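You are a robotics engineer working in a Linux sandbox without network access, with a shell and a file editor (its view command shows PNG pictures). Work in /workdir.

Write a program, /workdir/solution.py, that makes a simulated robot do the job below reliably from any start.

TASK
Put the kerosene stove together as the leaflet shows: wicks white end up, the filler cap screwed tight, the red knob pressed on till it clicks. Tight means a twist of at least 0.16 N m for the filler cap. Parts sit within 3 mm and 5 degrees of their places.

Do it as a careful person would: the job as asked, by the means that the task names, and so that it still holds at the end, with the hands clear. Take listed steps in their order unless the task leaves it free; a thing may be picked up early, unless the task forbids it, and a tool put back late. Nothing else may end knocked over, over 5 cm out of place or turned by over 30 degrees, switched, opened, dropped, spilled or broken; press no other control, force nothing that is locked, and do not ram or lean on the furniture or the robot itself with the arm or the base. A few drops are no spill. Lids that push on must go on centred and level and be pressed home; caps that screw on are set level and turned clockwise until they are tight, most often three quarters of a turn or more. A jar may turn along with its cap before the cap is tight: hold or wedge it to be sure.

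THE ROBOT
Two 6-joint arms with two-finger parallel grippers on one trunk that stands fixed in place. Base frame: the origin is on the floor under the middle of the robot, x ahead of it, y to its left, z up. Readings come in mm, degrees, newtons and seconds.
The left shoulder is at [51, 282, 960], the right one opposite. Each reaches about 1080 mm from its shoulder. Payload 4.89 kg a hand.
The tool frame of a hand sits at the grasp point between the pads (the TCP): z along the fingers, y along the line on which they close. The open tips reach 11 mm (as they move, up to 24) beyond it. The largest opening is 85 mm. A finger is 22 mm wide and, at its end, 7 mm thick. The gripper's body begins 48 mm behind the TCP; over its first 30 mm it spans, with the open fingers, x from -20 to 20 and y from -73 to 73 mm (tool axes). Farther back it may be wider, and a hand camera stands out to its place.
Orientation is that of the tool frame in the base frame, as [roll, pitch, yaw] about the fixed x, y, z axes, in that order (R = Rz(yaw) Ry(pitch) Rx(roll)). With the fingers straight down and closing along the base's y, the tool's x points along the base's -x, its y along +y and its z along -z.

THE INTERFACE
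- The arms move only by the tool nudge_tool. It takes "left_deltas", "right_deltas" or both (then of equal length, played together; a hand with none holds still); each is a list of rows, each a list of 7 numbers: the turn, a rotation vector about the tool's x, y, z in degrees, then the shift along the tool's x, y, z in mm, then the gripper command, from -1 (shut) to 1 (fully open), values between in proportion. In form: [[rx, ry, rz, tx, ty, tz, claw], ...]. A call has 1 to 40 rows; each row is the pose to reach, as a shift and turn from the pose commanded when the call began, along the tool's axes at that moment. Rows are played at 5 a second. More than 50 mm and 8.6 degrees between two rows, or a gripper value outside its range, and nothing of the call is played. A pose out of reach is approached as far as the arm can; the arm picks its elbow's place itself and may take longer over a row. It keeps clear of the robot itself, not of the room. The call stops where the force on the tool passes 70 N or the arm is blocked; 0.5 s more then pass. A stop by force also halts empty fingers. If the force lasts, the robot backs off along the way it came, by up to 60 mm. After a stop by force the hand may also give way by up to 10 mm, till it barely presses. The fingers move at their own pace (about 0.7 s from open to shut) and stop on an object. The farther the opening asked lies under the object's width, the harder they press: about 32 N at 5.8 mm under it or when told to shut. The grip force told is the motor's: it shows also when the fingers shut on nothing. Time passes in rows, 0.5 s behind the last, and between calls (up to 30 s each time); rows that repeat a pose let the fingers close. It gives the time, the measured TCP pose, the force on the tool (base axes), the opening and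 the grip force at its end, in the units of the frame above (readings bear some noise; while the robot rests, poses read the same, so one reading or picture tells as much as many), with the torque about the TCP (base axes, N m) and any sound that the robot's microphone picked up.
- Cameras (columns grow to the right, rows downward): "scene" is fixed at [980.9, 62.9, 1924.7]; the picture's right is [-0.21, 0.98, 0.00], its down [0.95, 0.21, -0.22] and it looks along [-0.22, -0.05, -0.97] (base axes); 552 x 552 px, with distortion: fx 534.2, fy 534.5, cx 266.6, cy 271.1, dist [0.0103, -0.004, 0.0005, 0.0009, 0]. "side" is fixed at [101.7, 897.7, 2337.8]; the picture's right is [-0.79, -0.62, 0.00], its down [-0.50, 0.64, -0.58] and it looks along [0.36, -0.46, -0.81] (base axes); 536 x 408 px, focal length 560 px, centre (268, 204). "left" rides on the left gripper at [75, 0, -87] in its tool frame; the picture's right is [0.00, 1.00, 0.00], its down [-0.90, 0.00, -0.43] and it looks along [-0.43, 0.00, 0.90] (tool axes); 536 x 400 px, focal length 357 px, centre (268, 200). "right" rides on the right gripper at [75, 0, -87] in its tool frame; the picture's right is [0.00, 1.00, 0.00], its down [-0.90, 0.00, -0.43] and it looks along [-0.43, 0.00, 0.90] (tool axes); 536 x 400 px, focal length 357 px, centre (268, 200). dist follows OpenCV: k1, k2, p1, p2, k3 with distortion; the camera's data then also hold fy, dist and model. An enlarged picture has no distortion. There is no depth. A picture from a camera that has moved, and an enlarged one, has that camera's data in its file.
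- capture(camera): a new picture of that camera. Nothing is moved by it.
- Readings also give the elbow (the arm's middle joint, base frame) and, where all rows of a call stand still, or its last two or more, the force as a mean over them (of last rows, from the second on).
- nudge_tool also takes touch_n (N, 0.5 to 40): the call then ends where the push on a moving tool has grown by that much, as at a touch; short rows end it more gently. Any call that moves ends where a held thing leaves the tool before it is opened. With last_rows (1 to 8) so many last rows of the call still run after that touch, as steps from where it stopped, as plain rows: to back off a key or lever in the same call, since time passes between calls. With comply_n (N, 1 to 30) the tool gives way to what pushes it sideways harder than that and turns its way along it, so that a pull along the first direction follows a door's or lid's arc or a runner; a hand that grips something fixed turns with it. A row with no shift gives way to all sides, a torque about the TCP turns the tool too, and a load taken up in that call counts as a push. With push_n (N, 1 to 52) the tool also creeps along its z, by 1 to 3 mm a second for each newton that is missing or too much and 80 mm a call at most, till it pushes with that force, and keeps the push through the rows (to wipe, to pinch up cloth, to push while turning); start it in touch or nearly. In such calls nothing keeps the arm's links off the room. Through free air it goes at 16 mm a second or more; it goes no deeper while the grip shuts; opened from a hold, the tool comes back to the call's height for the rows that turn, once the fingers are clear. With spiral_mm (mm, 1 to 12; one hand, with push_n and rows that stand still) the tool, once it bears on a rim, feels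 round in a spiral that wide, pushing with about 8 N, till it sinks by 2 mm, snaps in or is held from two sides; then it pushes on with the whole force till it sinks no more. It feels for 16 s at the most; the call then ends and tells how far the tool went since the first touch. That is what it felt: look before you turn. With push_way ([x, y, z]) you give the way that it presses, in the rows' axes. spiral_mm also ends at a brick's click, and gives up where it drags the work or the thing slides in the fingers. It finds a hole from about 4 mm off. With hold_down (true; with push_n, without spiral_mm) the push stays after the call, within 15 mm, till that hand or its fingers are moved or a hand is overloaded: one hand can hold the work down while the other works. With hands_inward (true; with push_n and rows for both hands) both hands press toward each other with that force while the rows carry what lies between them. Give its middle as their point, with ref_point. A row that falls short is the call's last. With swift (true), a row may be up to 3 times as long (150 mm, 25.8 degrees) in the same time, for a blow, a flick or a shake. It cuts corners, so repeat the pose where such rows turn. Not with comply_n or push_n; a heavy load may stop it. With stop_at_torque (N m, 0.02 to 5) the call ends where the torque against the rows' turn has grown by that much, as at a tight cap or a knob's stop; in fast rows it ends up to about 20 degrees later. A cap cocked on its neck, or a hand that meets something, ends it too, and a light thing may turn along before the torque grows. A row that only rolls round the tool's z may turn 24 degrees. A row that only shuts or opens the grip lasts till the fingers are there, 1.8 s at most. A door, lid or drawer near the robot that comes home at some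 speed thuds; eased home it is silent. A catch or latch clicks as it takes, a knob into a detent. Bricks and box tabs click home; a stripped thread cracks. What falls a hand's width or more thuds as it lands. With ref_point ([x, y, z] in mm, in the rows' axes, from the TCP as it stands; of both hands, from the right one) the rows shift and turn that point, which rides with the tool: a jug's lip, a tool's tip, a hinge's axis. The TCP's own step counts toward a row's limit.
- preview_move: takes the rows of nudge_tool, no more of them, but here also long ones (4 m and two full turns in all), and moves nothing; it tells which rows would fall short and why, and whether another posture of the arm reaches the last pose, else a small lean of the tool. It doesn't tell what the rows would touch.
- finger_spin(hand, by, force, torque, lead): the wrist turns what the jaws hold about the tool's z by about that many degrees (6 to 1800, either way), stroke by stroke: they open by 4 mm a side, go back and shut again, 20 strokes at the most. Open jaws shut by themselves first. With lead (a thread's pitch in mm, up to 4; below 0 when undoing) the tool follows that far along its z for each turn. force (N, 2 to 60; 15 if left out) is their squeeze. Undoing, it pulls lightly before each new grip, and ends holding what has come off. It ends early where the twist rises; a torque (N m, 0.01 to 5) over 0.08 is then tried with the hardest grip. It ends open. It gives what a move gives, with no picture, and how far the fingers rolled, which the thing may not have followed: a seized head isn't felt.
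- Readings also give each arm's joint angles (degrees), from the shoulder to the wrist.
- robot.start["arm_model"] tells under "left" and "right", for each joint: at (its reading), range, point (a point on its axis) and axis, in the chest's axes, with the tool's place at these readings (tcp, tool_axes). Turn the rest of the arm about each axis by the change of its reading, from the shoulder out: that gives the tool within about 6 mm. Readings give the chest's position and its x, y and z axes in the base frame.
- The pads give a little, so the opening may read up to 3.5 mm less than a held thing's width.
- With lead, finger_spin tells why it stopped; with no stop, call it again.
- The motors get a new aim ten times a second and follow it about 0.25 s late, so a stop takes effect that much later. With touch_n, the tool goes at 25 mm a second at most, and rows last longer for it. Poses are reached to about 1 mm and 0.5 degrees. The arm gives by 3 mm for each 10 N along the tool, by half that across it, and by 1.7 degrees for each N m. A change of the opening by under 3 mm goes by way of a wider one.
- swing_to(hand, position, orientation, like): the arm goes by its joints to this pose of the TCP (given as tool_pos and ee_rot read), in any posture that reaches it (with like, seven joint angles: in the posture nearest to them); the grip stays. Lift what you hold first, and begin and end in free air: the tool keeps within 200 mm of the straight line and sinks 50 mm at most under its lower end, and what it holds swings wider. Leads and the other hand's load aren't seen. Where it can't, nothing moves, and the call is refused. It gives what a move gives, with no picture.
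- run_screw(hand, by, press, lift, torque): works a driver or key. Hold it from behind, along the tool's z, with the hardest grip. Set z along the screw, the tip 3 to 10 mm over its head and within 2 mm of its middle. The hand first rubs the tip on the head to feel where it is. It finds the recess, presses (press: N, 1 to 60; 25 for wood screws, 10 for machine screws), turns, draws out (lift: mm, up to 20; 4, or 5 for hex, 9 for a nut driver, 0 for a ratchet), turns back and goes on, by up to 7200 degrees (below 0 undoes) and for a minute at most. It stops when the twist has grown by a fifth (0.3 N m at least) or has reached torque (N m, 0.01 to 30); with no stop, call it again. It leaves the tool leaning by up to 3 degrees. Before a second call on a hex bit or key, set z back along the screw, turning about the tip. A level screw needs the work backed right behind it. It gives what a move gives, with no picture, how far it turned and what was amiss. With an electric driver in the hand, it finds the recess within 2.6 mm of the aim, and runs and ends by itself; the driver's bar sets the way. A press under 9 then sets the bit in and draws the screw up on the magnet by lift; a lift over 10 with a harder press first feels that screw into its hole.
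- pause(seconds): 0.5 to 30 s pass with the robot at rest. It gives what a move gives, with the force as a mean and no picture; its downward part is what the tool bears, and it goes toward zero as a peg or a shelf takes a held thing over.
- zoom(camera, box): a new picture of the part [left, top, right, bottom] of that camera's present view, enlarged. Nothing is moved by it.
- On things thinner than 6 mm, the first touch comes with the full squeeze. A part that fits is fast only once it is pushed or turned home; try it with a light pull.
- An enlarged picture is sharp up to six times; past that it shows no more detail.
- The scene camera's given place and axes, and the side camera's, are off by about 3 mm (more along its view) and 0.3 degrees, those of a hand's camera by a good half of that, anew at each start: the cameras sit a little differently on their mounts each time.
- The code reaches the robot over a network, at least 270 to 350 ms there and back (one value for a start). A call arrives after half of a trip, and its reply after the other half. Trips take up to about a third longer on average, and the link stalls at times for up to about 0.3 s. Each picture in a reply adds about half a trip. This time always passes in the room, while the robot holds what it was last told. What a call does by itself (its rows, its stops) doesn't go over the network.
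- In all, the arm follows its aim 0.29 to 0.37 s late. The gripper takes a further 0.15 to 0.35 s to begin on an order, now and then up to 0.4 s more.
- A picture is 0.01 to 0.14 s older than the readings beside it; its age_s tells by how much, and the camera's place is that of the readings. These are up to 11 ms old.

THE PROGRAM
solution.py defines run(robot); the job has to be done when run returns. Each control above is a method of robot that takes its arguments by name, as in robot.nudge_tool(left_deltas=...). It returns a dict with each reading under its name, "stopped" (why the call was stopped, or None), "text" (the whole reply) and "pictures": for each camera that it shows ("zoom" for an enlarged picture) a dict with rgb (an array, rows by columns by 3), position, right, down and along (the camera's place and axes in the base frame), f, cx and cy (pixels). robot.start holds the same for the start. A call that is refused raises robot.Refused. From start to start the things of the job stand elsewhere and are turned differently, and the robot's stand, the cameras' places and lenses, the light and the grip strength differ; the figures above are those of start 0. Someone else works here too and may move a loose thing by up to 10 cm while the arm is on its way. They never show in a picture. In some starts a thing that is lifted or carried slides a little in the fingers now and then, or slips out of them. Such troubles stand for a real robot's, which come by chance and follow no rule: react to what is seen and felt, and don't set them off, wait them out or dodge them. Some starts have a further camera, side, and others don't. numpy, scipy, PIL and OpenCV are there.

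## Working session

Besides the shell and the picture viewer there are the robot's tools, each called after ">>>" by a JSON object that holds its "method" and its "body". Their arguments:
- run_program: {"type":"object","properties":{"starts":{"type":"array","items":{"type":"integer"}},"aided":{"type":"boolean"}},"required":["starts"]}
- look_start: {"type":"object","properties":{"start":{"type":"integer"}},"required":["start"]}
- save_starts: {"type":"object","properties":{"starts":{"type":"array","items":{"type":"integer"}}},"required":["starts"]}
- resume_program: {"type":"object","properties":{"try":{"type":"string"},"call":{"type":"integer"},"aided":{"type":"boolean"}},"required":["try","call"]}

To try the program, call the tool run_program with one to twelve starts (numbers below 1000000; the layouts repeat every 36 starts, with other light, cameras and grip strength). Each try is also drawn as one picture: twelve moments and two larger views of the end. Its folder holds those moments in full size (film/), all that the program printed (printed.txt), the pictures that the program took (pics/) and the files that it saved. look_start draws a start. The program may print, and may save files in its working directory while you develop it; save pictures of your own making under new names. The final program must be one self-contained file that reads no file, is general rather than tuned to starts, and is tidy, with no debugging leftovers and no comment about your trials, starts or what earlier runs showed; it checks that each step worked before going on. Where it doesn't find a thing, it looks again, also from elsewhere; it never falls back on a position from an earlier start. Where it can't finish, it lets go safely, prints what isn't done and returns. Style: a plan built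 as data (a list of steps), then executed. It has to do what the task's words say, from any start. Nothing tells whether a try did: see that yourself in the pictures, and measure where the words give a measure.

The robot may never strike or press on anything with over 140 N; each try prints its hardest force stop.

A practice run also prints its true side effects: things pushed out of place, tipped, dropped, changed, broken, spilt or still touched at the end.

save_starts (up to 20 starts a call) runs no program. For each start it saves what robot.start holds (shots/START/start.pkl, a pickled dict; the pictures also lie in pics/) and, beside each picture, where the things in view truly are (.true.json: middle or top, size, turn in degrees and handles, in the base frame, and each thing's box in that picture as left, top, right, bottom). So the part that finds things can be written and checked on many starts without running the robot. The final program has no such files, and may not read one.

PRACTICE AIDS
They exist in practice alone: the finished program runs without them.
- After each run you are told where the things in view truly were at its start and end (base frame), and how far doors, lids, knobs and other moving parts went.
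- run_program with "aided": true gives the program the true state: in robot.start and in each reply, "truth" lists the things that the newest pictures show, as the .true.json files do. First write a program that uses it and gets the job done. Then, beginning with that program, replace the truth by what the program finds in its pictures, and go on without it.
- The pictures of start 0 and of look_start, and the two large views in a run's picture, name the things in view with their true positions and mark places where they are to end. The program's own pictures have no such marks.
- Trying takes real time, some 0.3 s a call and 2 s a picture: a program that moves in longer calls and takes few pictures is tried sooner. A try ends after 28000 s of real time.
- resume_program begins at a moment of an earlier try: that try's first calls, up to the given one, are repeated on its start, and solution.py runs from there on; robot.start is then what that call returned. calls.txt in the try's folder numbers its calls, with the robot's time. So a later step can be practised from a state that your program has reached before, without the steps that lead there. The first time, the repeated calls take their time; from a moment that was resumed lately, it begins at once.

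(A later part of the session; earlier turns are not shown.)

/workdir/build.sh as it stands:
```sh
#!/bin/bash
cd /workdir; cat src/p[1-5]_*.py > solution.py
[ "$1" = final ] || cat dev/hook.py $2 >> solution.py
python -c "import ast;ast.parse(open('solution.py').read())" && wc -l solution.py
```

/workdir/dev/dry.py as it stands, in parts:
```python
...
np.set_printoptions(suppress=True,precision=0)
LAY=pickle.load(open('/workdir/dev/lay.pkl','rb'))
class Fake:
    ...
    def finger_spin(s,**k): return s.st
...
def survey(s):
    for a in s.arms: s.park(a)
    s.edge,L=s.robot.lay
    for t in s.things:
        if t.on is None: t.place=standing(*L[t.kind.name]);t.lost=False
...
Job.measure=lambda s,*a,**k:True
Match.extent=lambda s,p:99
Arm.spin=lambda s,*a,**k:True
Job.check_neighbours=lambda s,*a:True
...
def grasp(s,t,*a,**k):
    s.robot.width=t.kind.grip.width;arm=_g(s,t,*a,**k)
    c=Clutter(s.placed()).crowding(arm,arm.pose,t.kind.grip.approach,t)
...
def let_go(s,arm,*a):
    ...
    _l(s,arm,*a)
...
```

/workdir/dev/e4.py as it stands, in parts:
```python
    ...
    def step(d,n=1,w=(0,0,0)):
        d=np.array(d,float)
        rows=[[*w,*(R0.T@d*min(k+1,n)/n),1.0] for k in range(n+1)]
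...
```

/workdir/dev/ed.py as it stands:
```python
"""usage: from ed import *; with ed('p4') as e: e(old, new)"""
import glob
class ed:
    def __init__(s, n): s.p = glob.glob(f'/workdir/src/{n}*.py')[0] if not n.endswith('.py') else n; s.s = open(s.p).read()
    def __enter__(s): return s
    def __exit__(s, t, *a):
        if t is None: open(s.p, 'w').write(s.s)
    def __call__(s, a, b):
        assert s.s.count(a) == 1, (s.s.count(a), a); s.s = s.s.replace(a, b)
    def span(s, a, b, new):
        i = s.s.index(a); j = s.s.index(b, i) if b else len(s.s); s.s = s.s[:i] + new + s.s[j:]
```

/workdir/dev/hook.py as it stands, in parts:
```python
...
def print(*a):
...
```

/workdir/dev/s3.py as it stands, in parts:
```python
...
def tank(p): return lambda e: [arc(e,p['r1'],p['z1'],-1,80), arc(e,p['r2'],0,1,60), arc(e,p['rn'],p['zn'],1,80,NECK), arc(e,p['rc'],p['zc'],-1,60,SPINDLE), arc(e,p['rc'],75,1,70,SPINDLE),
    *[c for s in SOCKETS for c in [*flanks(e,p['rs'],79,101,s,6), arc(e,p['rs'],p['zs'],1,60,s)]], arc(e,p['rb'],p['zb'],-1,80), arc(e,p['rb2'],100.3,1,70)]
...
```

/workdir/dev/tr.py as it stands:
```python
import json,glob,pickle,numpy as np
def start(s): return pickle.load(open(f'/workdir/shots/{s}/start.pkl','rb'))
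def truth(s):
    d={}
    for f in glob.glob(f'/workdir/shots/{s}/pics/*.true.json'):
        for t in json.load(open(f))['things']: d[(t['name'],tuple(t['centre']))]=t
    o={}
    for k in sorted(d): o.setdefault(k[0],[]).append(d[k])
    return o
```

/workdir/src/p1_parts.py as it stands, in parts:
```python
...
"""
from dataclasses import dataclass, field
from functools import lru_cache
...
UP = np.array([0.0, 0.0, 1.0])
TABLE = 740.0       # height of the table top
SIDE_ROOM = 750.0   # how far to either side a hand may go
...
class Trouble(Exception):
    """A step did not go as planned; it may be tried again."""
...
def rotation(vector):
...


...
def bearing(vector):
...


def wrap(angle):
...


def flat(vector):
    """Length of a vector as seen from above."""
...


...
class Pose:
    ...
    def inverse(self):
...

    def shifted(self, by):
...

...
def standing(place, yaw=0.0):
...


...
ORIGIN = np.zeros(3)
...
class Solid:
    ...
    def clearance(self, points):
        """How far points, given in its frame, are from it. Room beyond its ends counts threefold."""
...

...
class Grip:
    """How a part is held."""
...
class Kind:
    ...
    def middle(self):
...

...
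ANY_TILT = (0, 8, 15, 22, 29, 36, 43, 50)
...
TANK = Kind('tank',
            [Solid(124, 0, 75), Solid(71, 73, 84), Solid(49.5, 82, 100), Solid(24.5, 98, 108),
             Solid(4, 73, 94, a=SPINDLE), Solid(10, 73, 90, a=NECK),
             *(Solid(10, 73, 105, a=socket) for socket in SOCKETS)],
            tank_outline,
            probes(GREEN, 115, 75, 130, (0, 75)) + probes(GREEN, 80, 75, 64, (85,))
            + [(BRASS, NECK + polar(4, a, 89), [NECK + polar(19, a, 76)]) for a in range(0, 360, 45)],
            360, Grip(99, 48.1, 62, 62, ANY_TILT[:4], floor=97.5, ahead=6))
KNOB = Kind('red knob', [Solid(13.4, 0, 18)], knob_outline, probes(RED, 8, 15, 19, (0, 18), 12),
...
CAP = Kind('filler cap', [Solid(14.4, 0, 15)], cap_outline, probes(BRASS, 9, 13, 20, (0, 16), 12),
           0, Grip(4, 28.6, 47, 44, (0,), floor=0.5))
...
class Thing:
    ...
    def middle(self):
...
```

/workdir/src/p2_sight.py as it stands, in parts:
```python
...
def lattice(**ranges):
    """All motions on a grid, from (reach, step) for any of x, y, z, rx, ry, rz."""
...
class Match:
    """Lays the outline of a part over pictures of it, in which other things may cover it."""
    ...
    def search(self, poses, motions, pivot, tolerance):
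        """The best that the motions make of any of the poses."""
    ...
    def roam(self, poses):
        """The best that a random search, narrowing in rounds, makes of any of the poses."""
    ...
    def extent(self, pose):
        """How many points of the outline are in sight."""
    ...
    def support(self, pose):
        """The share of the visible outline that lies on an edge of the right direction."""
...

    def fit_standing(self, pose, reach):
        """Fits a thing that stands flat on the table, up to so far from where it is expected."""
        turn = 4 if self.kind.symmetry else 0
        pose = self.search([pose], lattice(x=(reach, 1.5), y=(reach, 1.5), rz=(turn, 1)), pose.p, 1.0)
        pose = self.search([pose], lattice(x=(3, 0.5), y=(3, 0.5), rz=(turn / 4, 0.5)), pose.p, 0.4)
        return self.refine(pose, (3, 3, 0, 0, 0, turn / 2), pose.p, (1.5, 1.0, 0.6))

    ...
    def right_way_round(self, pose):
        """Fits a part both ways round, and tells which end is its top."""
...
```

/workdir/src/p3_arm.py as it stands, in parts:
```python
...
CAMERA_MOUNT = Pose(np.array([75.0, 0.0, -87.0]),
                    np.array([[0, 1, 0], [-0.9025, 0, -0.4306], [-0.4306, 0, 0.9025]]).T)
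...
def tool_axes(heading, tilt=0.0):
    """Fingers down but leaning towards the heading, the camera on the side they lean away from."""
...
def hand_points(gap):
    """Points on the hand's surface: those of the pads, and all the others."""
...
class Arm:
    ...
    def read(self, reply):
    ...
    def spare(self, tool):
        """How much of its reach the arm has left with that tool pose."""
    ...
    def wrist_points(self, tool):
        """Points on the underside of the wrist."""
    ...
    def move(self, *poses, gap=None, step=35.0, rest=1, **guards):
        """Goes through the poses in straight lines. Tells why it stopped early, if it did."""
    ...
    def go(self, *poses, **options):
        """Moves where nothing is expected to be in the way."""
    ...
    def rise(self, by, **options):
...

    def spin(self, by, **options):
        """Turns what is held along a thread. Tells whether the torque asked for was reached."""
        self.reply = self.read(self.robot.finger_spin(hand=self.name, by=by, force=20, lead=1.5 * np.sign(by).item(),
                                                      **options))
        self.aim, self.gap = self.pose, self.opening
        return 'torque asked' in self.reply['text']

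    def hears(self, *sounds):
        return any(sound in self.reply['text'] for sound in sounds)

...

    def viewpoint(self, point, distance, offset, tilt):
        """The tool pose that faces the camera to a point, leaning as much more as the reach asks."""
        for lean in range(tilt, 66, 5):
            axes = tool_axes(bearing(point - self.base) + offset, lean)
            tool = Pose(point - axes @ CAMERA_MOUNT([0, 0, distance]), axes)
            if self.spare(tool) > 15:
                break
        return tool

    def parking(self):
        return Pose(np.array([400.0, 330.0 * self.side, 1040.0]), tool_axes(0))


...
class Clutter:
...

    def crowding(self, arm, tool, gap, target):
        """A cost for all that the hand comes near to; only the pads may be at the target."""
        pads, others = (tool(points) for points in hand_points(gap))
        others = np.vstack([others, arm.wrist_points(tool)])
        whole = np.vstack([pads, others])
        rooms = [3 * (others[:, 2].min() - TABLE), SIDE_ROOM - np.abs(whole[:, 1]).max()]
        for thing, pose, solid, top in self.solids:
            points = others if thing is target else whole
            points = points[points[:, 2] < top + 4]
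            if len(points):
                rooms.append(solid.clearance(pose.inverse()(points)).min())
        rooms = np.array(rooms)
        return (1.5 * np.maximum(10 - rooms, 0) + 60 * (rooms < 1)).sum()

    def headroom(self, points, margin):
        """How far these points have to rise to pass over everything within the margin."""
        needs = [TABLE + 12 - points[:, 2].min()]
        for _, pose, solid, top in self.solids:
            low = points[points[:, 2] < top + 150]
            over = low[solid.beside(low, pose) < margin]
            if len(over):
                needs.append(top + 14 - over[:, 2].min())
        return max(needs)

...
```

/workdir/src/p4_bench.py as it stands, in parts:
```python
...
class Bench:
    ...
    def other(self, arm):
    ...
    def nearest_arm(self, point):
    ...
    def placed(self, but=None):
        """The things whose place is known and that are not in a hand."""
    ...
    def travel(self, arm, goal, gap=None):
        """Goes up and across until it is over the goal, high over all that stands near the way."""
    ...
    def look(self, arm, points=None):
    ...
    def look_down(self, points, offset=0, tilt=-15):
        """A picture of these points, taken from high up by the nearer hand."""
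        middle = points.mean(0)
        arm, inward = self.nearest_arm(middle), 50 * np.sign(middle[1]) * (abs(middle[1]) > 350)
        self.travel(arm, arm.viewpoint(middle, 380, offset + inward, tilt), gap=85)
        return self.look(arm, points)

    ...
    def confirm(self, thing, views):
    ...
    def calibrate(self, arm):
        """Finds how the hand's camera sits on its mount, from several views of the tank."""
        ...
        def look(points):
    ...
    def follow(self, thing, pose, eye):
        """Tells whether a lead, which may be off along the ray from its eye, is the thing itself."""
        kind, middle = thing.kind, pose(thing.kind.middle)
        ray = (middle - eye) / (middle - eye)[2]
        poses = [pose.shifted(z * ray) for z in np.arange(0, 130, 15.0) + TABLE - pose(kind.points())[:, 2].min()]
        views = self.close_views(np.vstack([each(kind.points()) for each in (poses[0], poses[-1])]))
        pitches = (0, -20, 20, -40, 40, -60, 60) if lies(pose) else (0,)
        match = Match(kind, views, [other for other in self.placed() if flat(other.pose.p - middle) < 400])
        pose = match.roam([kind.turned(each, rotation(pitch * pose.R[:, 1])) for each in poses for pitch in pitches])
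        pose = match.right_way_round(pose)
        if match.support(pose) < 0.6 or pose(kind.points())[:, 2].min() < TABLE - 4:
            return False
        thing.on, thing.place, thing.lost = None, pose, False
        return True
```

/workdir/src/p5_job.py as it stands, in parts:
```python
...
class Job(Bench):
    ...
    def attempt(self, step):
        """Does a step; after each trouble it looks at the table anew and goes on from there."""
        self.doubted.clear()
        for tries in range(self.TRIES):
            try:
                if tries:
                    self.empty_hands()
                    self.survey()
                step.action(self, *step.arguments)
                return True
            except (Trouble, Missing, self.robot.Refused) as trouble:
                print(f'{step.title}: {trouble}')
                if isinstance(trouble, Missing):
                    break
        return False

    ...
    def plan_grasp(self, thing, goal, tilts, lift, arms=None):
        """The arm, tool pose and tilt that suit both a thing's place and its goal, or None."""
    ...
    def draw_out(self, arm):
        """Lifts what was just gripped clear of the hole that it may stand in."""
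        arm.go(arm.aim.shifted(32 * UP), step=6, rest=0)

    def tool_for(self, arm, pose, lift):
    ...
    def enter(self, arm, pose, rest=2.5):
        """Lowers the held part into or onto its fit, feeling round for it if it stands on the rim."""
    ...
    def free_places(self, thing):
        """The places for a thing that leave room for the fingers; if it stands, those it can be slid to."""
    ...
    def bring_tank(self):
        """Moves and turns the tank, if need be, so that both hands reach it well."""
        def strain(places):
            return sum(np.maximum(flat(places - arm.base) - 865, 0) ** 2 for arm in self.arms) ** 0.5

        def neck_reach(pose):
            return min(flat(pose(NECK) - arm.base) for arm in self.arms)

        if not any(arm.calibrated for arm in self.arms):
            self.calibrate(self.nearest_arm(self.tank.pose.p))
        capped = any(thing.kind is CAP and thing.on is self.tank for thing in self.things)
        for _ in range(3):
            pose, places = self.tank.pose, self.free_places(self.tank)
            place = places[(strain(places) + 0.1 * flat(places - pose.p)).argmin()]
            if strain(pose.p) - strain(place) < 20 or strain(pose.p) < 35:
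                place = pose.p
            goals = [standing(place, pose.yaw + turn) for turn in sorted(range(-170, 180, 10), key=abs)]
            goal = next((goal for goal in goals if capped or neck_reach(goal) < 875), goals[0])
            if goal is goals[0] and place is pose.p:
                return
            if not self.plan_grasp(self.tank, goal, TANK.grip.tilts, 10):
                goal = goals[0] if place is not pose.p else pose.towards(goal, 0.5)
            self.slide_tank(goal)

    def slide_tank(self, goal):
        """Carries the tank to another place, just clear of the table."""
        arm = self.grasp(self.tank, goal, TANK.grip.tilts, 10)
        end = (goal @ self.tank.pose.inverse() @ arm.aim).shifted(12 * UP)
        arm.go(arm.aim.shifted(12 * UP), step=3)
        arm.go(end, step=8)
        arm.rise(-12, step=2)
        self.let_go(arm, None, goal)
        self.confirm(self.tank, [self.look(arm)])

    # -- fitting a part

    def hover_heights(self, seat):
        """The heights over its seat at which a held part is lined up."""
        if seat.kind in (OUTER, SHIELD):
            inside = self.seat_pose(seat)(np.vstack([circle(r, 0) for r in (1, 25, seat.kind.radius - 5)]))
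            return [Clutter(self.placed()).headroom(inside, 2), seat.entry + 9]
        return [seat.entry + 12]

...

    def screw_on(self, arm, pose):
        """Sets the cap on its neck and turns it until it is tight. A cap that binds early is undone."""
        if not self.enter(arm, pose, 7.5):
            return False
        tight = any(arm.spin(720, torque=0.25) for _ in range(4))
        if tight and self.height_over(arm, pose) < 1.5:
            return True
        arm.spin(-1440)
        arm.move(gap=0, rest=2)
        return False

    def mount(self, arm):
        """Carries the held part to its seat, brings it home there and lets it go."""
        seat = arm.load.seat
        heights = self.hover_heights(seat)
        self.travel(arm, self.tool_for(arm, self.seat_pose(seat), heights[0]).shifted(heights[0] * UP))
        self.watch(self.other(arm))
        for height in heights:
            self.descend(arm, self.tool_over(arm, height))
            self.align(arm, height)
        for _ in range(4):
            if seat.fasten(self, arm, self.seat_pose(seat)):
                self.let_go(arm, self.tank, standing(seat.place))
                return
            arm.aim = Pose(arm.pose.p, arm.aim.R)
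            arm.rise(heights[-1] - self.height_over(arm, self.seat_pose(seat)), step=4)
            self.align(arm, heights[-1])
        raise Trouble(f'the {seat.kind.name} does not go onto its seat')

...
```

View /tmp/v.png

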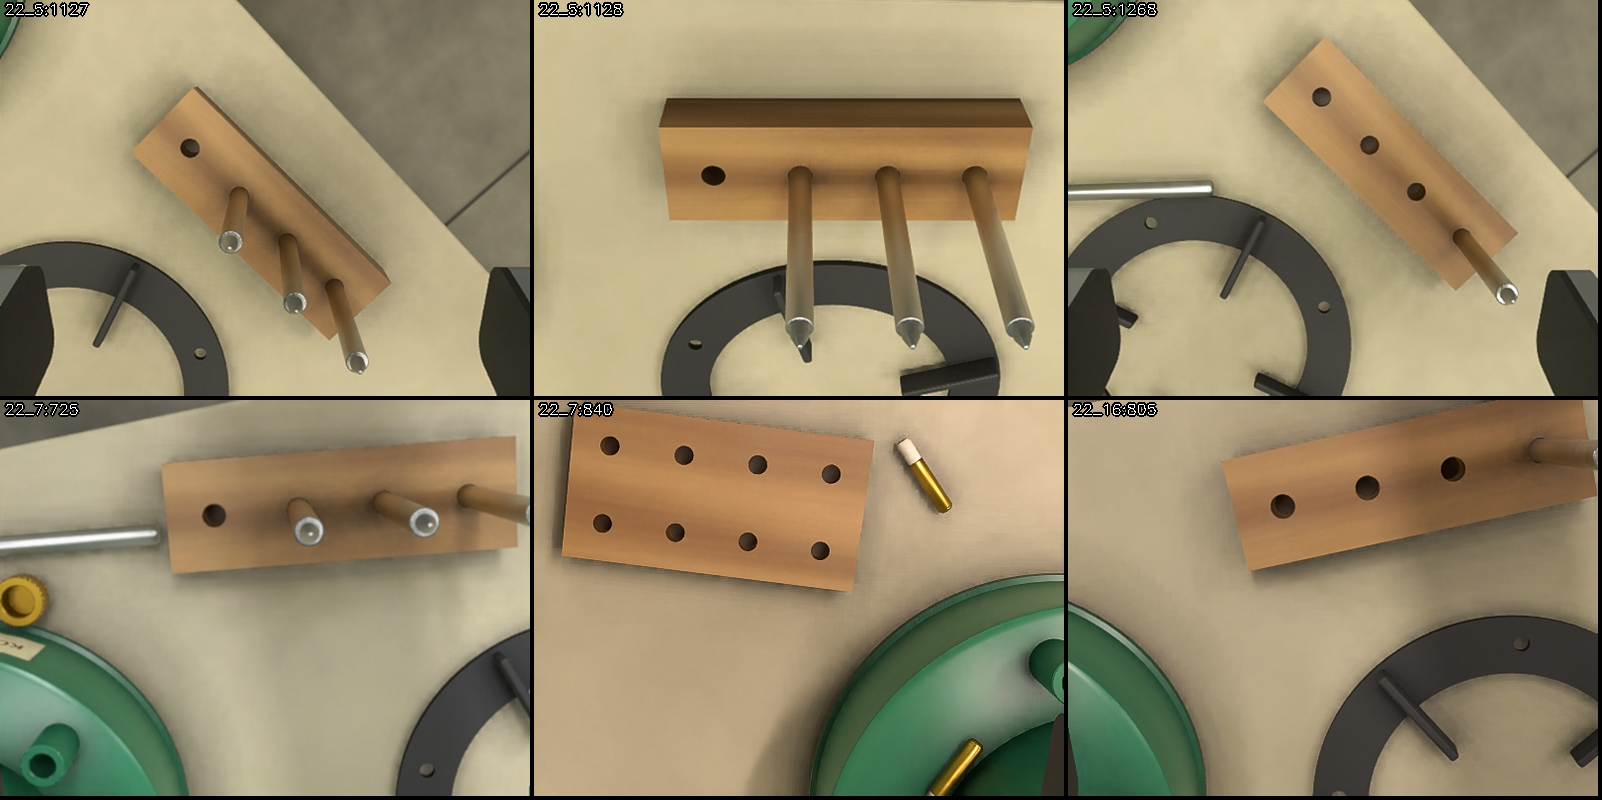

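```bash
cd /workdir/dev; cat > /tmp/e1.py <<'EOF'
import sys; sys.path.insert(0, '/workdir/dev')
from ed import *
with ed('p1') as e:
    e("360, Grip(99, 48.1, 62, 62, ANY_TILT[:4], floor=97.5, ahead=6))", "360, Grip(99, 48.1, 62, 62, ANY_TILT[:7], floor=97.5, ahead=6))")
    e("from dataclasses import", "import re\nfrom dataclasses import")
with ed('p2') as e:
    e('''    def fit_standing(self, pose, reach):
        """Fits a thing that stands flat on the table, up to so far from where it is expected."""
        turn = 4 if self.kind.symmetry else 0
        pose = self.search([pose], lattice(x=(reach, 1.5), y=(reach, 1.5), rz=(turn, 1)), pose.p, 1.0)
''', '''    def fit_standing(self, pose, reach, turns=(0,)):
        """Fits a thing that stands flat on the table, up to so far from where it is expected."""
        turn, poses = 4 if self.kind.symmetry else 0, [pose @ standing(ORIGIN, yaw) for yaw in turns]
        pose = self.search(poses, lattice(x=(reach, 1.5), y=(reach, 1.5), rz=(turn, 1)), pose.p, 1.0)
''')
with ed('p3') as e:
    e.span("    def spin(self", "    def hears", '''    def spin(self, by, **options):
        """Turns what is held along a thread. Tells how far, and whether the torque asked for was reached."""
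        lead = 1.5 if by > 0 else -1.5
        self.reply = self.read(self.robot.finger_spin(hand=self.name, by=by, force=20, lead=lead, **options))
        self.aim, self.gap = self.pose, self.opening
        rolled = re.search(r'rolled: (-?[\\d.]+)', self.reply['text'])
        return float(rolled[1]) if rolled else by, 'torque asked' in self.reply['text']

''')
    e.span("    def viewpoint(self", "    def parking", '''    def viewpoint(self, point, distance, offset, tilt):
        """The tool pose that faces the camera to a point, as nearly from that side and lean as it can."""
        options = []
        for turn in range(-80, 81, 5):
            for lean in range(tilt, 51, 5):
                axes = tool_axes(bearing(point - self.base) + turn, lean)
                tool = Pose(point - axes @ CAMERA_MOUNT([0, 0, distance]), axes)
                lack = max(15 - self.spare(tool), 0) + max(abs(tool([0, 0, -240])[1]) + 90 - SIDE_ROOM, 0)
                options.append((10 * lack + abs(turn - offset) + 1.2 * (lean - tilt), tool))
        return min(options, key=lambda option: option[0])[1]

''')
    e.span("    def crowding(self", "    def headroom", '''    def crowding(self, arm, tool, gap, target):
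        """A cost for all that the hand comes near to. Only the pads may be at the target or graze a thing."""
        pads, others = (tool(points) for points in hand_points(gap))
        others = np.vstack([others, arm.wrist_points(tool)])
        rooms = [(3 * (others[:, 2].min() - TABLE), 0), (SIDE_ROOM - np.abs(others[:, 1]).max(), 0)]
        for thing, pose, solid, top in self.solids:
            for points, least in [(others, 0), (pads, -4)][:1 if thing is target else 2]:
                points = points[points[:, 2] < top + 4]
                if len(points):
                    rooms.append((solid.clearance(pose.inverse()(points)).min(), least))
        rooms, least = np.array(rooms).T
        return (1.5 * np.maximum(10 - rooms, 0) + 40 * (rooms < 1) + 200 * (rooms < least)).sum()

''')
with ed('p4') as e:
    e('''        middle = points.mean(0)
        arm, inward = self.nearest_arm(middle), 50 * np.sign(middle[1]) * (abs(middle[1]) > 350)
        self.travel(arm, arm.viewpoint(middle, 380, offset + inward, tilt), gap=85)
''', '''        middle = points.mean(0)
        arm = self.nearest_arm(middle)
        self.travel(arm, arm.viewpoint(middle, 380, offset, tilt), gap=85)
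''')
    e('''        match = Match(kind, views, [other for other in self.placed() if flat(other.pose.p - middle) < 400])
        pose = match.roam([kind.turned(each, rotation(pitch * pose.R[:, 1])) for each in poses for pitch in pitches])
        pose = match.right_way_round(pose)
        if match.support(pose) < 0.6 or pose(kind.points())[:, 2].min() < TABLE - 4:
            return False
''', '''        whole = Match(kind, views)
        match = Match(kind, views, [other for other in self.placed() if flat(other.pose.p - middle) < 400])
        pose = whole.roam([kind.turned(each, rotation(pitch * pose.R[:, 1])) for each in poses for pitch in pitches])
        pose = match.right_way_round(pose)
        sunk = pose(kind.points())[:, 2].min() < TABLE - 4 or match.extent(pose) < 0.55 * whole.extent(pose)
        if sunk or match.support(pose) < 0.6:
            return False
''')
with ed('p5') as e:
    e.span("    def screw_on(self", "    def mount(self", '''    def screw_on(self, arm, pose):
        """Sets the cap on its neck and turns it until it is tight. A cap that binds early is undone."""
        if not self.enter(arm, pose, 9):
            return False
        turned, tight = 0.0, False
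        while not tight and turned < 2800:
            rolled, tight = arm.spin(720, torque=0.25)
            turned += rolled if tight else 720
        if tight and turned >= 270:
            return True
        if tight:
            arm.spin(-turned - 120)
        arm.move(gap=0, rest=2)
        return False

''')
    e.span("    def slide_tank(self", "    # -- fitting", '''    def slide_tank(self, goal):
        """Slides the tank to another place, taking most of its weight off the table; more to turn it."""
        arm = self.grasp(self.tank, goal, TANK.grip.tilts, 10)
        end = goal @ self.tank.pose.inverse() @ arm.aim
        lift = (7.5 if abs(wrap(goal.yaw - self.tank.pose.yaw)) > 5 else 4.5) * UP
        arm.go(arm.aim.shifted(lift), step=3)
        arm.go(end.shifted(lift), step=8, rest=2)
        arm.go(end, step=3)
        self.let_go(arm, None, goal)
        view = self.look(arm)
        self.tank.place = self.match(self.tank, [view]).fit_standing(goal, 12, (0, -9, 9, -18, 18))
        self.confirm(self.tank, [view])

''')
    e.span("        if not any(arm.calibrated for arm in self.arms):\n            self.calibrate(self.nearest", "    def slide_tank", '''        fitted = {thing.kind for thing in self.things if thing.on is self.tank}
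        if not any(arm.calibrated for arm in self.arms):
            self.calibrate(self.nearest_arm(self.tank.pose.p))
        for _ in range(0 if WICK in fitted else 8):
            pose, places = self.tank.pose, self.free_places(self.tank)
            place = places[(strain(places) + 0.1 * flat(places - pose.p)).argmin()]
            if strain(pose.p) - strain(place) < 20 or strain(pose.p) < 35:
                place = pose.p
            turns = sorted(range(-170, 180, 10), key=abs)
            turn = next((turn for turn in turns
                         if CAP in fitted or neck_reach(standing(place, pose.yaw + turn)) < 875), 0)
            if turn == 0 and place is pose.p:
                return
            goals = [standing(place, pose.yaw + np.clip(turn, -most, most)) for most in (40, 20, 0)]
            self.slide_tank(next((goal for goal in goals if self.plan_grasp(self.tank, goal, TANK.grip.tilts, 10)),
                                 goals[-1]))

''')
    e('''                    self.survey()
                step.action''', '''                    self.survey()
                    self.bring_tank()
                step.action''')
    e('''        arm.go(arm.aim.shifted(32 * UP), step=6, rest=0)
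''', '''        if arm.rise(32, step=6, rest=0, touch_n=12):
            thing = arm.load
            arm.rise(arm.force[2] * 0.4)
            self.let_go(arm, *thing.source)
            raise Trouble(f'the {thing.kind.name} is stuck')
''')
EOF
python /tmp/e1.py; sed -i 's/^Arm.spin=lambda s,\*a,\*\*k:True/Arm.spin=lambda s,*a,**k:(720,True)/; s/^Match.extent=lambda s,p:99/Match.extent=lambda s,p:99\nMatch.fit_standing=lambda s,p,*a:p/' dry.py; python dry.py "range(20)" | grep -o "^[0-9]* \|tank:[^ ]*\( *[-0-9. ]*\]\)\?\|TROUBLE.*\|spare [-0-9]*" | tr '\n' ' ' | sed -E 's/(spare [-0-9]*) /\1\n/g'; grep -n "touch_n" /workdir/src/*.py | wc -l
```

```text
0  tank:l0/-13>-13[815.   1.] spare 5
1  tank:r8/20>40[868. -58.] tank:r0/20>20[804. -18.] spare 5
2  tank:l8/-17>-17[820.  -6.] spare 8
3  tank:r8/14>14[808. -10.] spare 5
4  tank:l0/-20>-20[807.  12.] spare 6
5  tank:l0/-13>-13[763.  80.] spare 6
6  tank:l15/-20>-20[812.   2.] spare 6
7  tank:l0/-16>-16[827.  88.] tank:l0/-16>-16[779. 104.] spare 5
8  tank:l8/-10>30[800.  53.] spare 5
9  tank:l0/-10>-10[755. 102.] spare 6
10  tank:r0/21>21[800. -24.] spare 6
11  tank:l8/-20>-10[901.  49.] tank:l8/-20>-20[797.  81.] spare 7
12  tank:l8/-14>-14[799.  25.] spare 5
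13  tank:r8/17>17[849.  60.] tank:l0/-13>-13[793.  36.] spare 5
14  tank:l15/-20>0[887. -19.] tank:r8/20>20[791.  53.] spare 5
15  tank:l8/-17>23[808.   9.] tank:l0/-17>-7[808.   9.] spare 6
16  tank:l8/-13>-13[848.  40.] tank:l0/-13>-13[776.  56.] spare 6
17  tank:l0/-7>-7[737. 164.] spare 6
18  tank:r15/16>46[911. -20.] spare 5
19  spare 6
7
```

```bash
cd /workdir; grep -h "SITS" runs/022_start*/log.txt | sort | awk '{$1="";print}' | tr '\n' ';' | fold -w 220; ./build.sh dev
```

```text
 filler cap False [-0.4 -0.8 4.8] lean 1.4; filler cap False [0.1 0.2 4.4] lean 1.1; filler cap False [0.1 0.2 4.4] lean 1.3; filler cap False [0.2 0.2 4.3] lean 1.3; filler cap False [0.2 0.2 4.3] lean 1.6; filler cap F
alse [0.2 0.3 4.4] lean 1.2; filler cap True [ 0.7 0.2 -0.8] lean 0.8; flame spreader True [ 0.7 -0.5 -0.3] lean 1.1; flame spreader True [-2.2 0.1 -0.1] lean 1.3; heat shield True [ 0.4 -0.6 0.2] lean 0.2; heat shield T
rue [1. 0.3 0.1] lean 0.2; inner chimney True [ 0.3 -1. 0.1] lean 0.4; inner chimney True [-0.4 -0.4 0.1] lean 0.3; outer chimney True [ 0.9 -0.3 0.3] lean 0.2; outer chimney True [-0.4 -0.1 0.5] lean 0.4; pan support Fa
lse [0. 0. 0.] lean 0.0; pan support False [0. 0. 0.] lean 0.0; pan support True [ 0.1 -0.3 -0.4] lean 0.2; post True [ 0.1 -0.1 -0.5] lean 0.1; post True [ 0.6 0. -0.8] lean 0.1; post True [-0. -0.1 0.4] lean 0.1; post 
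True [-0.2 -0. -0.1] lean 0.0; post True [-0.4 -0. 0.1] lean 0.2; post True [-0.8 -0.4 0.8] lean 0.2; post True [-2.4 0.2 -0.3] lean 1.0; red knob True [ 0. -0.6 -0.9] lean 0.6; red knob True [-0.2 0.1 -0.3] lean 1.0; re
d knob True [-0.3 -0.2 -0.1] lean 0.6; wick False [-0.7 -1.2 3. ] lean 2.5; wick True [ 0.1 -0. 0.1] lean 0.1; wick True [ 0.2 -1.1 0.8] lean 2.1; wick True [-0. 0.2 0. ] lean 0.3; wick True [-0. -0.4 0.2] lean 0.8; wick
 True [-0.2 0.3 0.1] lean 0.3; wick True [-0.3 0.1 0.3] lean 0.4; wick True [-0.6 -0.1 0.2] lean 1.1; wick True [-0.7 -0.5 -0. ] lean 0.8; wick True [0.1 0.7 0.1] lean 0.4; wick True [0.4 0.1 0.2] lean 0.4;1849 solution.py
```

>>> {"method": "run_program", "body": {"starts": [14,16,17,18,19,1,3,9]}}

```text
start 14: the program ran to its end; ended at 1132 s after 491 calls; force stops 0; side effects: none; picture: runs/023_start14/film.png
truly, at the start (base frame, mm): stove tank middle [930.0, 47.0, 794.0], turned -92.0 degrees; wick middle [710.0, -128.0, 766.0], turned -83.0 degrees; wick middle [714.0, -164.0, 766.0], turned -83.0 degrees; wick middle [719.0, -200.0, 766.0], turned -83.0 degrees; wick middle [723.0, -235.0, 766.0], turned -83.0 degrees; wick middle [747.0, -123.0, 766.0], turned -83.0 degrees; wick middle [752.0, -159.0, 766.0], turned -83.0 degrees; wick middle [756.0, -195.0, 766.0], turned -83.0 degrees; wick middle [761.0, -231.0, 766.0], turned -83.0 degrees; inner chimney middle [805.0, -451.0, 777.0], turned -112.0 degrees; outer chimney middle [965.0, -434.0, 787.0], turned 9.0 degrees; heat shield middle [1029.0, -232.0, 795.0], turned -2.0 degrees; flame spreader middle [867.0, -250.0, 753.0], turned -32.0 degrees; stove post middle [746.0, 448.0, 818.0], turned -92.0 degrees; stove post middle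 [744.0, 402.0, 818.0], turned -92.0 degrees; stove post middle [742.0, 356.0, 818.0], turned -92.0 degrees
truly, at the end (base frame, mm): stove tank middle [798.0, 55.0, 794.0], turned -74.0 degrees; wick middle [767.0, 30.0, 846.0], turned -114.0 degrees; wick middle [793.0, 16.0, 846.0], turned -144.0 degrees; wick middle [822.0, 24.0, 846.0], turned -33.0 degrees; wick middle [828.0, 78.0, 846.0], turned -14.0 degrees; wick middle [801.0, 93.0, 846.0], turned -62.0 degrees; wick middle [773.0, 85.0, 846.0], turned -113.0 degrees; inner chimney middle [797.0, 55.0, 877.0], turned -75.0 degrees; outer chimney middle [798.0, 54.0, 872.0], turned 34.0 degrees; heat shield middle [798.0, 53.0, 870.0], turned 16.0 degrees; flame spreader middle [797.0, 56.0, 920.0], turned -6.0 degrees; stove post middle [708.0, 103.0, 888.0], turned -123.0 degrees; stove post middle [847.0, 144.0, 888.0], turned -114.0 degrees; stove post middle [887.0, 6.0, 888.0], turned -116.0 degrees; stove post middle [749.0, -35.0, 888.0], turned -114.0 degrees; pan support middle [798.0, 55.0, 961.0], turned -74.0 degrees
The stove is put together. #165
END 842s real #165

start 16: the program ran to its end; ended at 1096 s after 477 calls; force stops 0; side effects: none; picture: runs/023_start16/film.png
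truly, at the start (base frame, mm): stove tank middle [873.0, 34.0, 794.0], turned -91.0 degrees; wick middle [737.0, -131.0, 766.0], turned -88.0 degrees; wick middle [738.0, -167.0, 766.0], turned -88.0 degrees; wick middle [740.0, -203.0, 766.0], turned -88.0 degrees; wick middle [741.0, -239.0, 766.0], turned -88.0 degrees; wick middle [775.0, -129.0, 766.0], turned -88.0 degrees; wick middle [776.0, -165.0, 766.0], turned -88.0 degrees; wick middle [778.0, -201.0, 766.0], turned -88.0 degrees; wick middle [779.0, -237.0, 766.0], turned -88.0 degrees; inner chimney middle [851.0, -474.0, 777.0], turned 120.0 degrees; outer chimney middle [1131.0, -344.0, 787.0], turned 80.0 degrees; heat shield middle [939.0, -230.0, 795.0], turned -89.0 degrees; flame spreader middle [798.0, -355.0, 753.0], turned -85.0 degrees; stove post middle [683.0, 394.0, 818.0], turned -89.0 degrees; stove post middle [684.0, 348.0, 818.0], turned -89.0 degrees; stove post middle [685.0, 302.0, 818.0], turned -89.0 degrees
truly, at the end (base frame, mm): stove tank middle [774.0, 59.0, 794.0], turned -91.0 degrees; wick middle [738.0, 45.0, 846.0], turned -112.0 degrees; wick middle [758.0, 24.0, 846.0], turned -70.0 degrees; wick middle [810.0, 74.0, 846.0], turned -82.0 degrees; wick middle [789.0, 95.0, 846.0], turned -161.0 degrees; inner chimney middle [774.0, 60.0, 877.0], turned 159.0 degrees; outer chimney middle [775.0, 60.0, 872.0], turned 112.0 degrees; heat shield middle [773.0, 59.0, 870.0], turned -70.0 degrees; flame spreader middle [774.0, 59.0, 920.0], turned -46.0 degrees; stove post middle [703.0, 133.0, 888.0], turned -111.0 degrees; stove post middle [847.0, 130.0, 888.0], turned -101.0 degrees; stove post middle [845.0, -14.0, 888.0], turned -111.0 degrees; stove post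 middle [701.0, -12.0, 888.0], turned -110.0 degrees; pan support middle [775.0, 59.0, 961.0], turned -1.0 degrees; filler cap middle [775.0, 160.0, 826.0], turned -134.0 degrees; wick knob middle [673.0, 61.0, 831.0], turned 27.0 degrees
put on None [937.4 -426.8 740.0 lean 0.0 yaw 0.0] #114
The stove is put together. #166
END 829s real #166

start 17: the program ran to its end; ended at 1095 s after 461 calls; force stops 0; side effects: none; picture: runs/023_start17/film.png
truly, at the start (base frame, mm): stove tank middle [861.0, 118.0, 794.0], turned -88.0 degrees; wick middle [794.0, -68.0, 766.0], turned -104.0 degrees; wick middle [785.0, -103.0, 766.0], turned -104.0 degrees; wick middle [776.0, -138.0, 766.0], turned -104.0 degrees; wick middle [767.0, -172.0, 766.0], turned -104.0 degrees; wick middle [830.0, -77.0, 766.0], turned -104.0 degrees; wick middle [822.0, -112.0, 766.0], turned -104.0 degrees; wick middle [813.0, -147.0, 766.0], turned -104.0 degrees; wick middle [804.0, -182.0, 766.0], turned -104.0 degrees; inner chimney middle [840.0, -335.0, 777.0], turned 144.0 degrees; outer chimney middle [977.0, -318.0, 787.0], turned -83.0 degrees; heat shield middle [982.0, -140.0, 795.0], turned 94.0 degrees; flame spreader middle [741.0, -332.0, 753.0], turned 3.0 degrees; stove post middle [752.0, 502.0, 818.0], turned -115.0 degrees; stove post middle [733.0, 460.0, 818.0], turned -115.0 degrees; stove post middle [714.0, 418.0, 818.0], turned -115.0 degrees
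truly, at the end (base frame, mm): stove tank middle [727.0, 172.0, 794.0], turned -88.0 degrees; wick middle [692.0, 156.0, 846.0], turned -108.0 degrees; wick middle [714.0, 135.0, 846.0], turned -159.0 degrees; wick middle [762.0, 188.0, 846.0], turned -108.0 degrees; wick middle [741.0, 209.0, 846.0], turned -65.0 degrees; inner chimney middle [727.0, 173.0, 877.0], turned 177.0 degrees; outer chimney middle [728.0, 171.0, 872.0], turned -39.0 degrees; heat shield middle [728.0, 172.0, 870.0], turned 108.0 degrees; flame spreader middle [727.0, 174.0, 920.0], turned 35.0 degrees; stove post middle [652.0, 241.0, 888.0], turned -139.0 degrees; stove post middle [796.0, 247.0, 888.0], turned -138.0 degrees; stove post middle [802.0, 103.0, 888.0], turned -148.0 degrees; stove post middle [658.0, 97.0, 888.0], turned -137.0 degrees; pan support middle [728.0, 173.0, 961.0], turned -88.0 degrees; filler cap middle [723.0, 273.0, 826.0], turned 145.0 degrees; wick knob middle [626.0, 168.0, 831.0], turned 169.0 degrees
The stove is put together. #162
END 836s real #162

start 18: the program ran to its end; ended at 1135 s after 466 calls; force stops 0; side effects: none; picture: runs/023_start18/film.png
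truly, at the start (base frame, mm): stove tank middle [934.0, -67.0, 794.0], turned -86.0 degrees; wick middle [742.0, -251.0, 766.0], turned -98.0 degrees; wick middle [737.0, -287.0, 766.0], turned -98.0 degrees; wick middle [732.0, -322.0, 766.0], turned -98.0 degrees; wick middle [727.0, -358.0, 766.0], turned -98.0 degrees; wick middle [779.0, -256.0, 766.0], turned -98.0 degrees; wick middle [775.0, -292.0, 766.0], turned -98.0 degrees; wick middle [770.0, -327.0, 766.0], turned -98.0 degrees; wick middle [765.0, -363.0, 766.0], turned -98.0 degrees; inner chimney middle [772.0, -530.0, 777.0], turned -22.0 degrees; outer chimney middle [965.0, -478.0, 787.0], turned -17.0 degrees; heat shield middle [993.0, -310.0, 795.0], turned 83.0 degrees; flame spreader middle [734.0, -79.0, 753.0], turned -68.0 degrees; stove post middle [713.0, 348.0, 818.0], turned -89.0 degrees; stove post middle [715.0, 302.0, 818.0], turned -89.0 degrees; stove post middle [716.0, 256.0, 818.0], turned -89.0 degrees
truly, at the end (base frame, mm): stove tank middle [919.0, -20.0, 794.0], turned -52.0 degrees; wick middle [899.0, -54.0, 846.0], turned -122.0 degrees; wick middle [930.0, -57.0, 846.0], turned -40.0 degrees; wick middle [953.0, -39.0, 846.0], turned -23.0 degrees; wick middle [956.0, -10.0, 846.0], turned -82.0 degrees; wick middle [938.0, 15.0, 846.0], turned -122.0 degrees; wick middle [908.0, 18.0, 846.0], turned -102.0 degrees; wick middle [885.0, -1.0, 846.0], turned -30.0 degrees; wick middle [881.0, -30.0, 846.0], turned -112.0 degrees; inner chimney middle [919.0, -20.0, 877.0], turned 16.0 degrees; outer chimney middle [919.0, -19.0, 872.0], turned 31.0 degrees; heat shield middle [918.0, -21.0, 870.0], turned 100.0 degrees; flame spreader middle [920.0, -21.0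, 920.0], turned -70.0 degrees; stove post middle [818.0, -8.0, 888.0], turned -112.0 degrees; stove post middle [931.0, 81.0, 888.0], turned -102.0 degrees; stove post middle [1020.0, -32.0, 888.0], turned -112.0 degrees
The stove is put together. #164
END 845s real #164

start 19: the program ran to its end; ended at 1078 s after 466 calls; force stops 0; side effects: none; picture: runs/023_start19/film.png
truly, at the start (base frame, mm): stove tank middle [806.0, 32.0, 794.0], turned -91.0 degrees; wick middle [685.0, -155.0, 766.0], turned -97.0 degrees; wick middle [681.0, -191.0, 766.0], turned -97.0 degrees; wick middle [677.0, -226.0, 766.0], turned -97.0 degrees; wick middle [673.0, -262.0, 766.0], turned -97.0 degrees; wick middle [723.0, -159.0, 766.0], turned -97.0 degrees; wick middle [719.0, -195.0, 766.0], turned -97.0 degrees; wick middle [715.0, -231.0, 766.0], turned -97.0 degrees; wick middle [711.0, -267.0, 766.0], turned -97.0 degrees; inner chimney middle [778.0, -351.0, 777.0], turned 114.0 degrees; outer chimney middle [1064.0, -412.0, 787.0], turned -1.0 degrees; heat shield middle [1084.0, -179.0, 795.0], turned 173.0 degrees; flame spreader middle [903.0, -170.0, 753.0], turned 69.0 degrees; stove post middle [681.0, 364.0, 818.0], turned -92.0 degrees; stove post middle [679.0, 318.0, 818.0], turned -92.0 degrees; stove post middle [678.0, 272.0, 818.0], turned -92.0 degrees
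truly, at the end (base frame, mm): stove tank middle [806.0, 32.0, 794.0], turned -91.0 degrees; wick middle [770.0, 18.0, 846.0], turned -122.0 degrees; wick middle [790.0, -3.0, 846.0], turned -60.0 degrees; wick middle [842.0, 47.0, 846.0], turned -82.0 degrees; wick middle [821.0, 68.0, 846.0], turned -99.0 degrees; inner chimney middle [805.0, 33.0, 877.0], turned 142.0 degrees; outer chimney middle [805.0, 32.0, 872.0], turned 38.0 degrees; heat shield middle [806.0, 32.0, 870.0], turned -149.0 degrees; flame spreader middle [805.0, 34.0, 920.0], turned 76.0 degrees; stove post middle [735.0, 106.0, 888.0], turned -112.0 degrees; stove post middle [879.0, 103.0, 888.0], turned -101.0 degrees; stove post middle [877.0, -41.0, 888.0], turned -111.0 degrees; stove post middle [732.0, -39.0, 888.0], turned -111.0 degrees; pan support middle [806.0, 32.0, 961.0], turned 89.0 degrees; filler cap middle [808.0, 133.0, 826.0], turned -158.0 degrees; wick knob middle [705.0, 34.0, 831.0], turned -143.0 degrees
put on None [916.1 -221.0 740.0 lean 0.0 yaw 0.0] #117
The stove is put together. #160
END 815s real #160

start 1: the program ran to its end; ended at 1062 s after 463 calls; force stops 0; side effects: none; picture: runs/023_start1/film.png
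truly, at the start (base frame, mm): stove tank middle [900.0, -50.0, 794.0], turned -90.0 degrees; wick middle [784.0, -250.0, 766.0], turned -92.0 degrees; wick middle [783.0, -286.0, 766.0], turned -92.0 degrees; wick middle [782.0, -322.0, 766.0], turned -92.0 degrees; wick middle [780.0, -358.0, 766.0], turned -92.0 degrees; wick middle [822.0, -251.0, 766.0], turned -92.0 degrees; wick middle [821.0, -287.0, 766.0], turned -92.0 degrees; wick middle [820.0, -323.0, 766.0], turned -92.0 degrees; wick middle [818.0, -359.0, 766.0], turned -92.0 degrees; inner chimney middle [962.0, -462.0, 777.0], turned 164.0 degrees; outer chimney middle [1075.0, -463.0, 787.0], turned -171.0 degrees; heat shield middle [958.0, -278.0, 795.0], turned 3.0 degrees; flame spreader middle [751.0, -566.0, 753.0], turned 49.0 degrees; stove post middle [726.0, 308.0, 818.0], turned -93.0 degrees; stove post middle [724.0, 262.0, 818.0], turned -93.0 degrees; stove post middle [722.0, 216.0, 818.0], turned -93.0 degrees
truly, at the end (base frame, mm): stove tank middle [808.0, -20.0, 794.0], turned -73.0 degrees; wick middle [778.0, -44.0, 846.0], turned -73.0 degrees; wick middle [804.0, -59.0, 846.0], turned -85.0 degrees; wick middle [838.0, 5.0, 846.0], turned -13.0 degrees; wick middle [812.0, 18.0, 846.0], turned -93.0 degrees; inner chimney middle [808.0, -19.0, 877.0], turned -170.0 degrees; outer chimney middle [808.0, -20.0, 872.0], turned -135.0 degrees; heat shield middle [809.0, -20.0, 870.0], turned 28.0 degrees; flame spreader middle [808.0, -18.0, 920.0], turned 86.0 degrees; stove post middle [719.0, 29.0, 888.0], turned -113.0 degrees; stove post middle [857.0, 70.0, 888.0], turned -103.0 degrees; stove post middle [898.0, -69.0, 888.0], turned -113.0 degrees; stove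 post middle [760.0, -110.0, 888.0], turned -111.0 degrees; pan support middle [809.0, -20.0, 961.0], turned -73.0 degrees; filler cap middle [779.0, 77.0, 826.0], turned -174.0 degrees; wick knob middle [712.0, -49.0, 831.0], turned -157.0 degrees
The stove is put together. #163
END 797s real #163

start 3: the program ran to its end; ended at 1085 s after 450 calls; force stops 0; side effects: none; picture: runs/023_start3/film.png
truly, at the start (base frame, mm): stove tank middle [865.0, -25.0, 794.0], turned 113.0 degrees; wick middle [688.0, -288.0, 766.0], turned -92.0 degrees; wick middle [686.0, -324.0, 766.0], turned -92.0 degrees; wick middle [685.0, -360.0, 766.0], turned -92.0 degrees; wick middle [684.0, -396.0, 766.0], turned -92.0 degrees; wick middle [726.0, -289.0, 766.0], turned -92.0 degrees; wick middle [724.0, -325.0, 766.0], turned -92.0 degrees; wick middle [723.0, -361.0, 766.0], turned -92.0 degrees; wick middle [722.0, -397.0, 766.0], turned -92.0 degrees; inner chimney middle [816.0, -592.0, 777.0], turned 171.0 degrees; outer chimney middle [937.0, -519.0, 787.0], turned 56.0 degrees; heat shield middle [962.0, -333.0, 795.0], turned -18.0 degrees; flame spreader middle [807.0, -312.0, 753.0], turned -85.0 degrees; stove post middle [699.0, 358.0, 818.0], turned -98.0 degrees; stove post middle [692.0, 313.0, 818.0], turned -98.0 degrees; stove post middle [686.0, 267.0, 818.0], turned -98.0 degrees
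truly, at the end (base frame, mm): stove tank middle [812.0, -10.0, 794.0], turned 114.0 degrees; wick middle [839.0, 18.0, 846.0], turned -26.0 degrees; wick middle [811.0, 29.0, 846.0], turned -26.0 degrees; wick middle [784.0, 17.0, 846.0], turned -15.0 degrees; wick middle [773.0, -11.0, 846.0], turned -45.0 degrees; wick middle [785.0, -38.0, 846.0], turned -126.0 degrees; wick middle [813.0, -49.0, 846.0], turned -36.0 degrees; wick middle [840.0, -37.0, 846.0], turned -26.0 degrees; wick middle [851.0, -9.0, 846.0], turned -3.0 degrees; inner chimney middle [812.0, -10.0, 877.0], turned -145.0 degrees; outer chimney middle [812.0, -10.0, 872.0], turned 90.0 degrees; heat shield middle [811.0, -10.0, 870.0], turned 7.0 degrees; flame spreader middle [811.0, -10.0, 920.0], turned -60.0 degrees; stove post middle [907.0, -47.0, 888.0], turned -117.0 degrees; stove post middle [775.0, -105.0, 888.0], turned -127.0 degrees; stove post middle [717.0, 27.0, 888.0], turned -127.0 degrees
The stove is put together. #160
END 812s real #160

start 9: the program ran to its end; ended at 1109 s after 459 calls; force stops 0; side effects: none; picture: runs/023_start9/film.png
truly, at the start (base frame, mm): stove tank middle [854.0, 89.0, 794.0], turned -91.0 degrees; wick middle [719.0, -79.0, 766.0], turned -104.0 degrees; wick middle [710.0, -114.0, 766.0], turned -104.0 degrees; wick middle [701.0, -149.0, 766.0], turned -104.0 degrees; wick middle [692.0, -184.0, 766.0], turned -104.0 degrees; wick middle [756.0, -89.0, 766.0], turned -104.0 degrees; wick middle [747.0, -123.0, 766.0], turned -104.0 degrees; wick middle [738.0, -158.0, 766.0], turned -104.0 degrees; wick middle [729.0, -193.0, 766.0], turned -104.0 degrees; inner chimney middle [652.0, -294.0,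 777.0], turned 28.0 degrees; outer chimney middle [833.0, -417.0, 787.0], turned -68.0 degrees; heat shield middle [941.0, -171.0, 795.0], turned -77.0 degrees; flame spreader middle [774.0, -278.0, 753.0], turned -114.0 degrees; stove post middle [675.0, 462.0, 818.0], turned -88.0 degrees; stove post middle [676.0, 416.0, 818.0], turned -88.0 degrees; stove post middle [678.0, 370.0, 818.0], turned -88.0 degrees
truly, at the end (base frame, mm): stove tank middle [753.0, 104.0, 794.0], turned -90.0 degrees; wick middle [718.0, 88.0, 846.0], turned -110.0 degrees; wick middle [738.0, 68.0, 846.0], turned -59.0 degrees; wick middle [768.0, 68.0, 846.0], turned -110.0 degrees; wick middle [789.0, 89.0, 846.0], turned -79.0 degrees; wick middle [789.0, 119.0, 846.0], turned -80.0 degrees; wick middle [768.0, 140.0, 846.0], turned -59.0 degrees; wick middle [738.0, 140.0, 846.0], turned -110.0 degrees; wick middle [716.0, 118.0, 846.0], turned -49.0 degrees; inner chimney middle [753.0, 103.0, 877.0], turned 58.0 degrees; outer chimney middle [754.0, 104.0, 872.0], turned -28.0 degrees; heat shield middle [753.0, 104.0, 870.0], turned -57.0 degrees; flame spreader middle [752.0, 104.0, 920.0], turned -84.0 degrees; stove post middle [680.0, 175.0, 888.0], turned -110.0 degrees; stove post middle [825.0, 176.0, 888.0], turned -110.0 degrees; stove post middle [826.0, 32.0, 888.0], turned -120.0 degrees
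The stove is put together. #161
END 827s real #161
```

```bash
cd /workdir
cat > dev/stat.py <<'EOF'
import sys, glob, re, numpy as np, collections
S = collections.defaultdict(list); H = collections.defaultdict(list)
for d in sorted(glob.glob(f'/workdir/runs/{int(sys.argv[1]):03d}_start*')):
    L = open(d + '/log.txt').read().split('\n'); step = ''; notes = []
    for l in L:
        if l.startswith('=='): step = l[3:].split(' (')[0].split()[-2:]; step = ' '.join(step)
        m = re.match(r'  SITS (.*) (True|False) \[(.*)\] lean (.*)', l)
        if m: v = np.array(m[3].split(), float); S[m[1]].append([np.hypot(*v[:2]), abs(v[2]), float(m[4])])
        if 'spiral_mm' in l: notes.append(f'spiral({step})')
        if 'BIG' in l: notes.append('BIG(' + re.sub(r' +', ' ', l[7:-4]) + ')')
        if 'HELD' in l and 'False' in l: notes.append('unseen ' + step)
        if 'out of reach' in l: notes.append('reach ' + step)
        if 'left the tool' in l: notes.append('left ' + step)
        m = re.search(r'F\[(.*?)\]', l)
        if m and 'reach' not in step:
            f = np.linalg.norm(np.array(m[1].split(), float))
            if f > 12: notes.append(f'F{f:.0f}({step})')
        m = re.match(r'   see (.*) \[[\d, ]*\] ([\d.]+)/(\d+)', l)
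        if m and step not in ('the parts',): H[m[1]].append(float(m[2]))
        if l and not l.startswith((' ', '==', 'END', 'The stove', 'put on')): notes.append('!' + l[:110])
    print(d.split('/')[-1], re.search(r'g[\d.]+/([1-9]\d)', '\n'.join(L))[1], 'N', '; '.join(notes)[:int(sys.argv[2]) if len(sys.argv) > 2 else 600])
print('SITS max xy,z,lean:', {k: np.max(v, 0).round(1).tolist() for k, v in S.items()})
print('support min/5%:', {k: (min(v), round(float(np.percentile(v, 5)), 2)) for k, v in H.items()})
EOF
python dev/stat.py 23
```

```text
023_start1 37 N 
023_start14 23 N spiral(cap on); BIG(inner chimney True slid [1.4 0.5 6.5] turn [ 0.5 -0.6 -0.1])
023_start16 24 N 
023_start17 33 N F13(knob on)
023_start18 35 N 
023_start19 23 N BIG(inner chimney True slid [ 1.4 -0.1 5.4] turn [ 0.1 -0.7 -0. ])
023_start3 32 N spiral(cap on)
023_start9 39 N 
SITS max xy,z,lean: {'red knob': [1.1, 0.8, 1.4], 'filler cap': [1.0, 0.9, 1.8], 'wick': [1.3, 0.5, 1.8], 'inner chimney': [0.9, 0.1, 0.4], 'flame spreader': [1.5, 0.6, 1.4], 'outer chimney': [1.2, 0.5, 0.4], 'heat shield': [1.1, 0.4, 0.3], 'post': [2.1, 1.0, 0.9], 'pan support': [1.8, 0.8, 0.2]}
support min/5%: {'tank': (0.0, 0.53), 'red knob': (0.69, 0.75), 'flame spreader': (0.41, 0.63), 'filler cap': (0.48, 0.6), 'pan support': (0.44, 0.7), 'wick block': (0.83, 0.9), 'wick': (0.52, 0.64), 'heat shield': (0.47, 0.62), 'inner chimney': (0.31, 0.7), 'outer chimney': (0.31, 0.48), 'post block': (0.92, 0.96), 'post': (0.5, 0.62)}
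```

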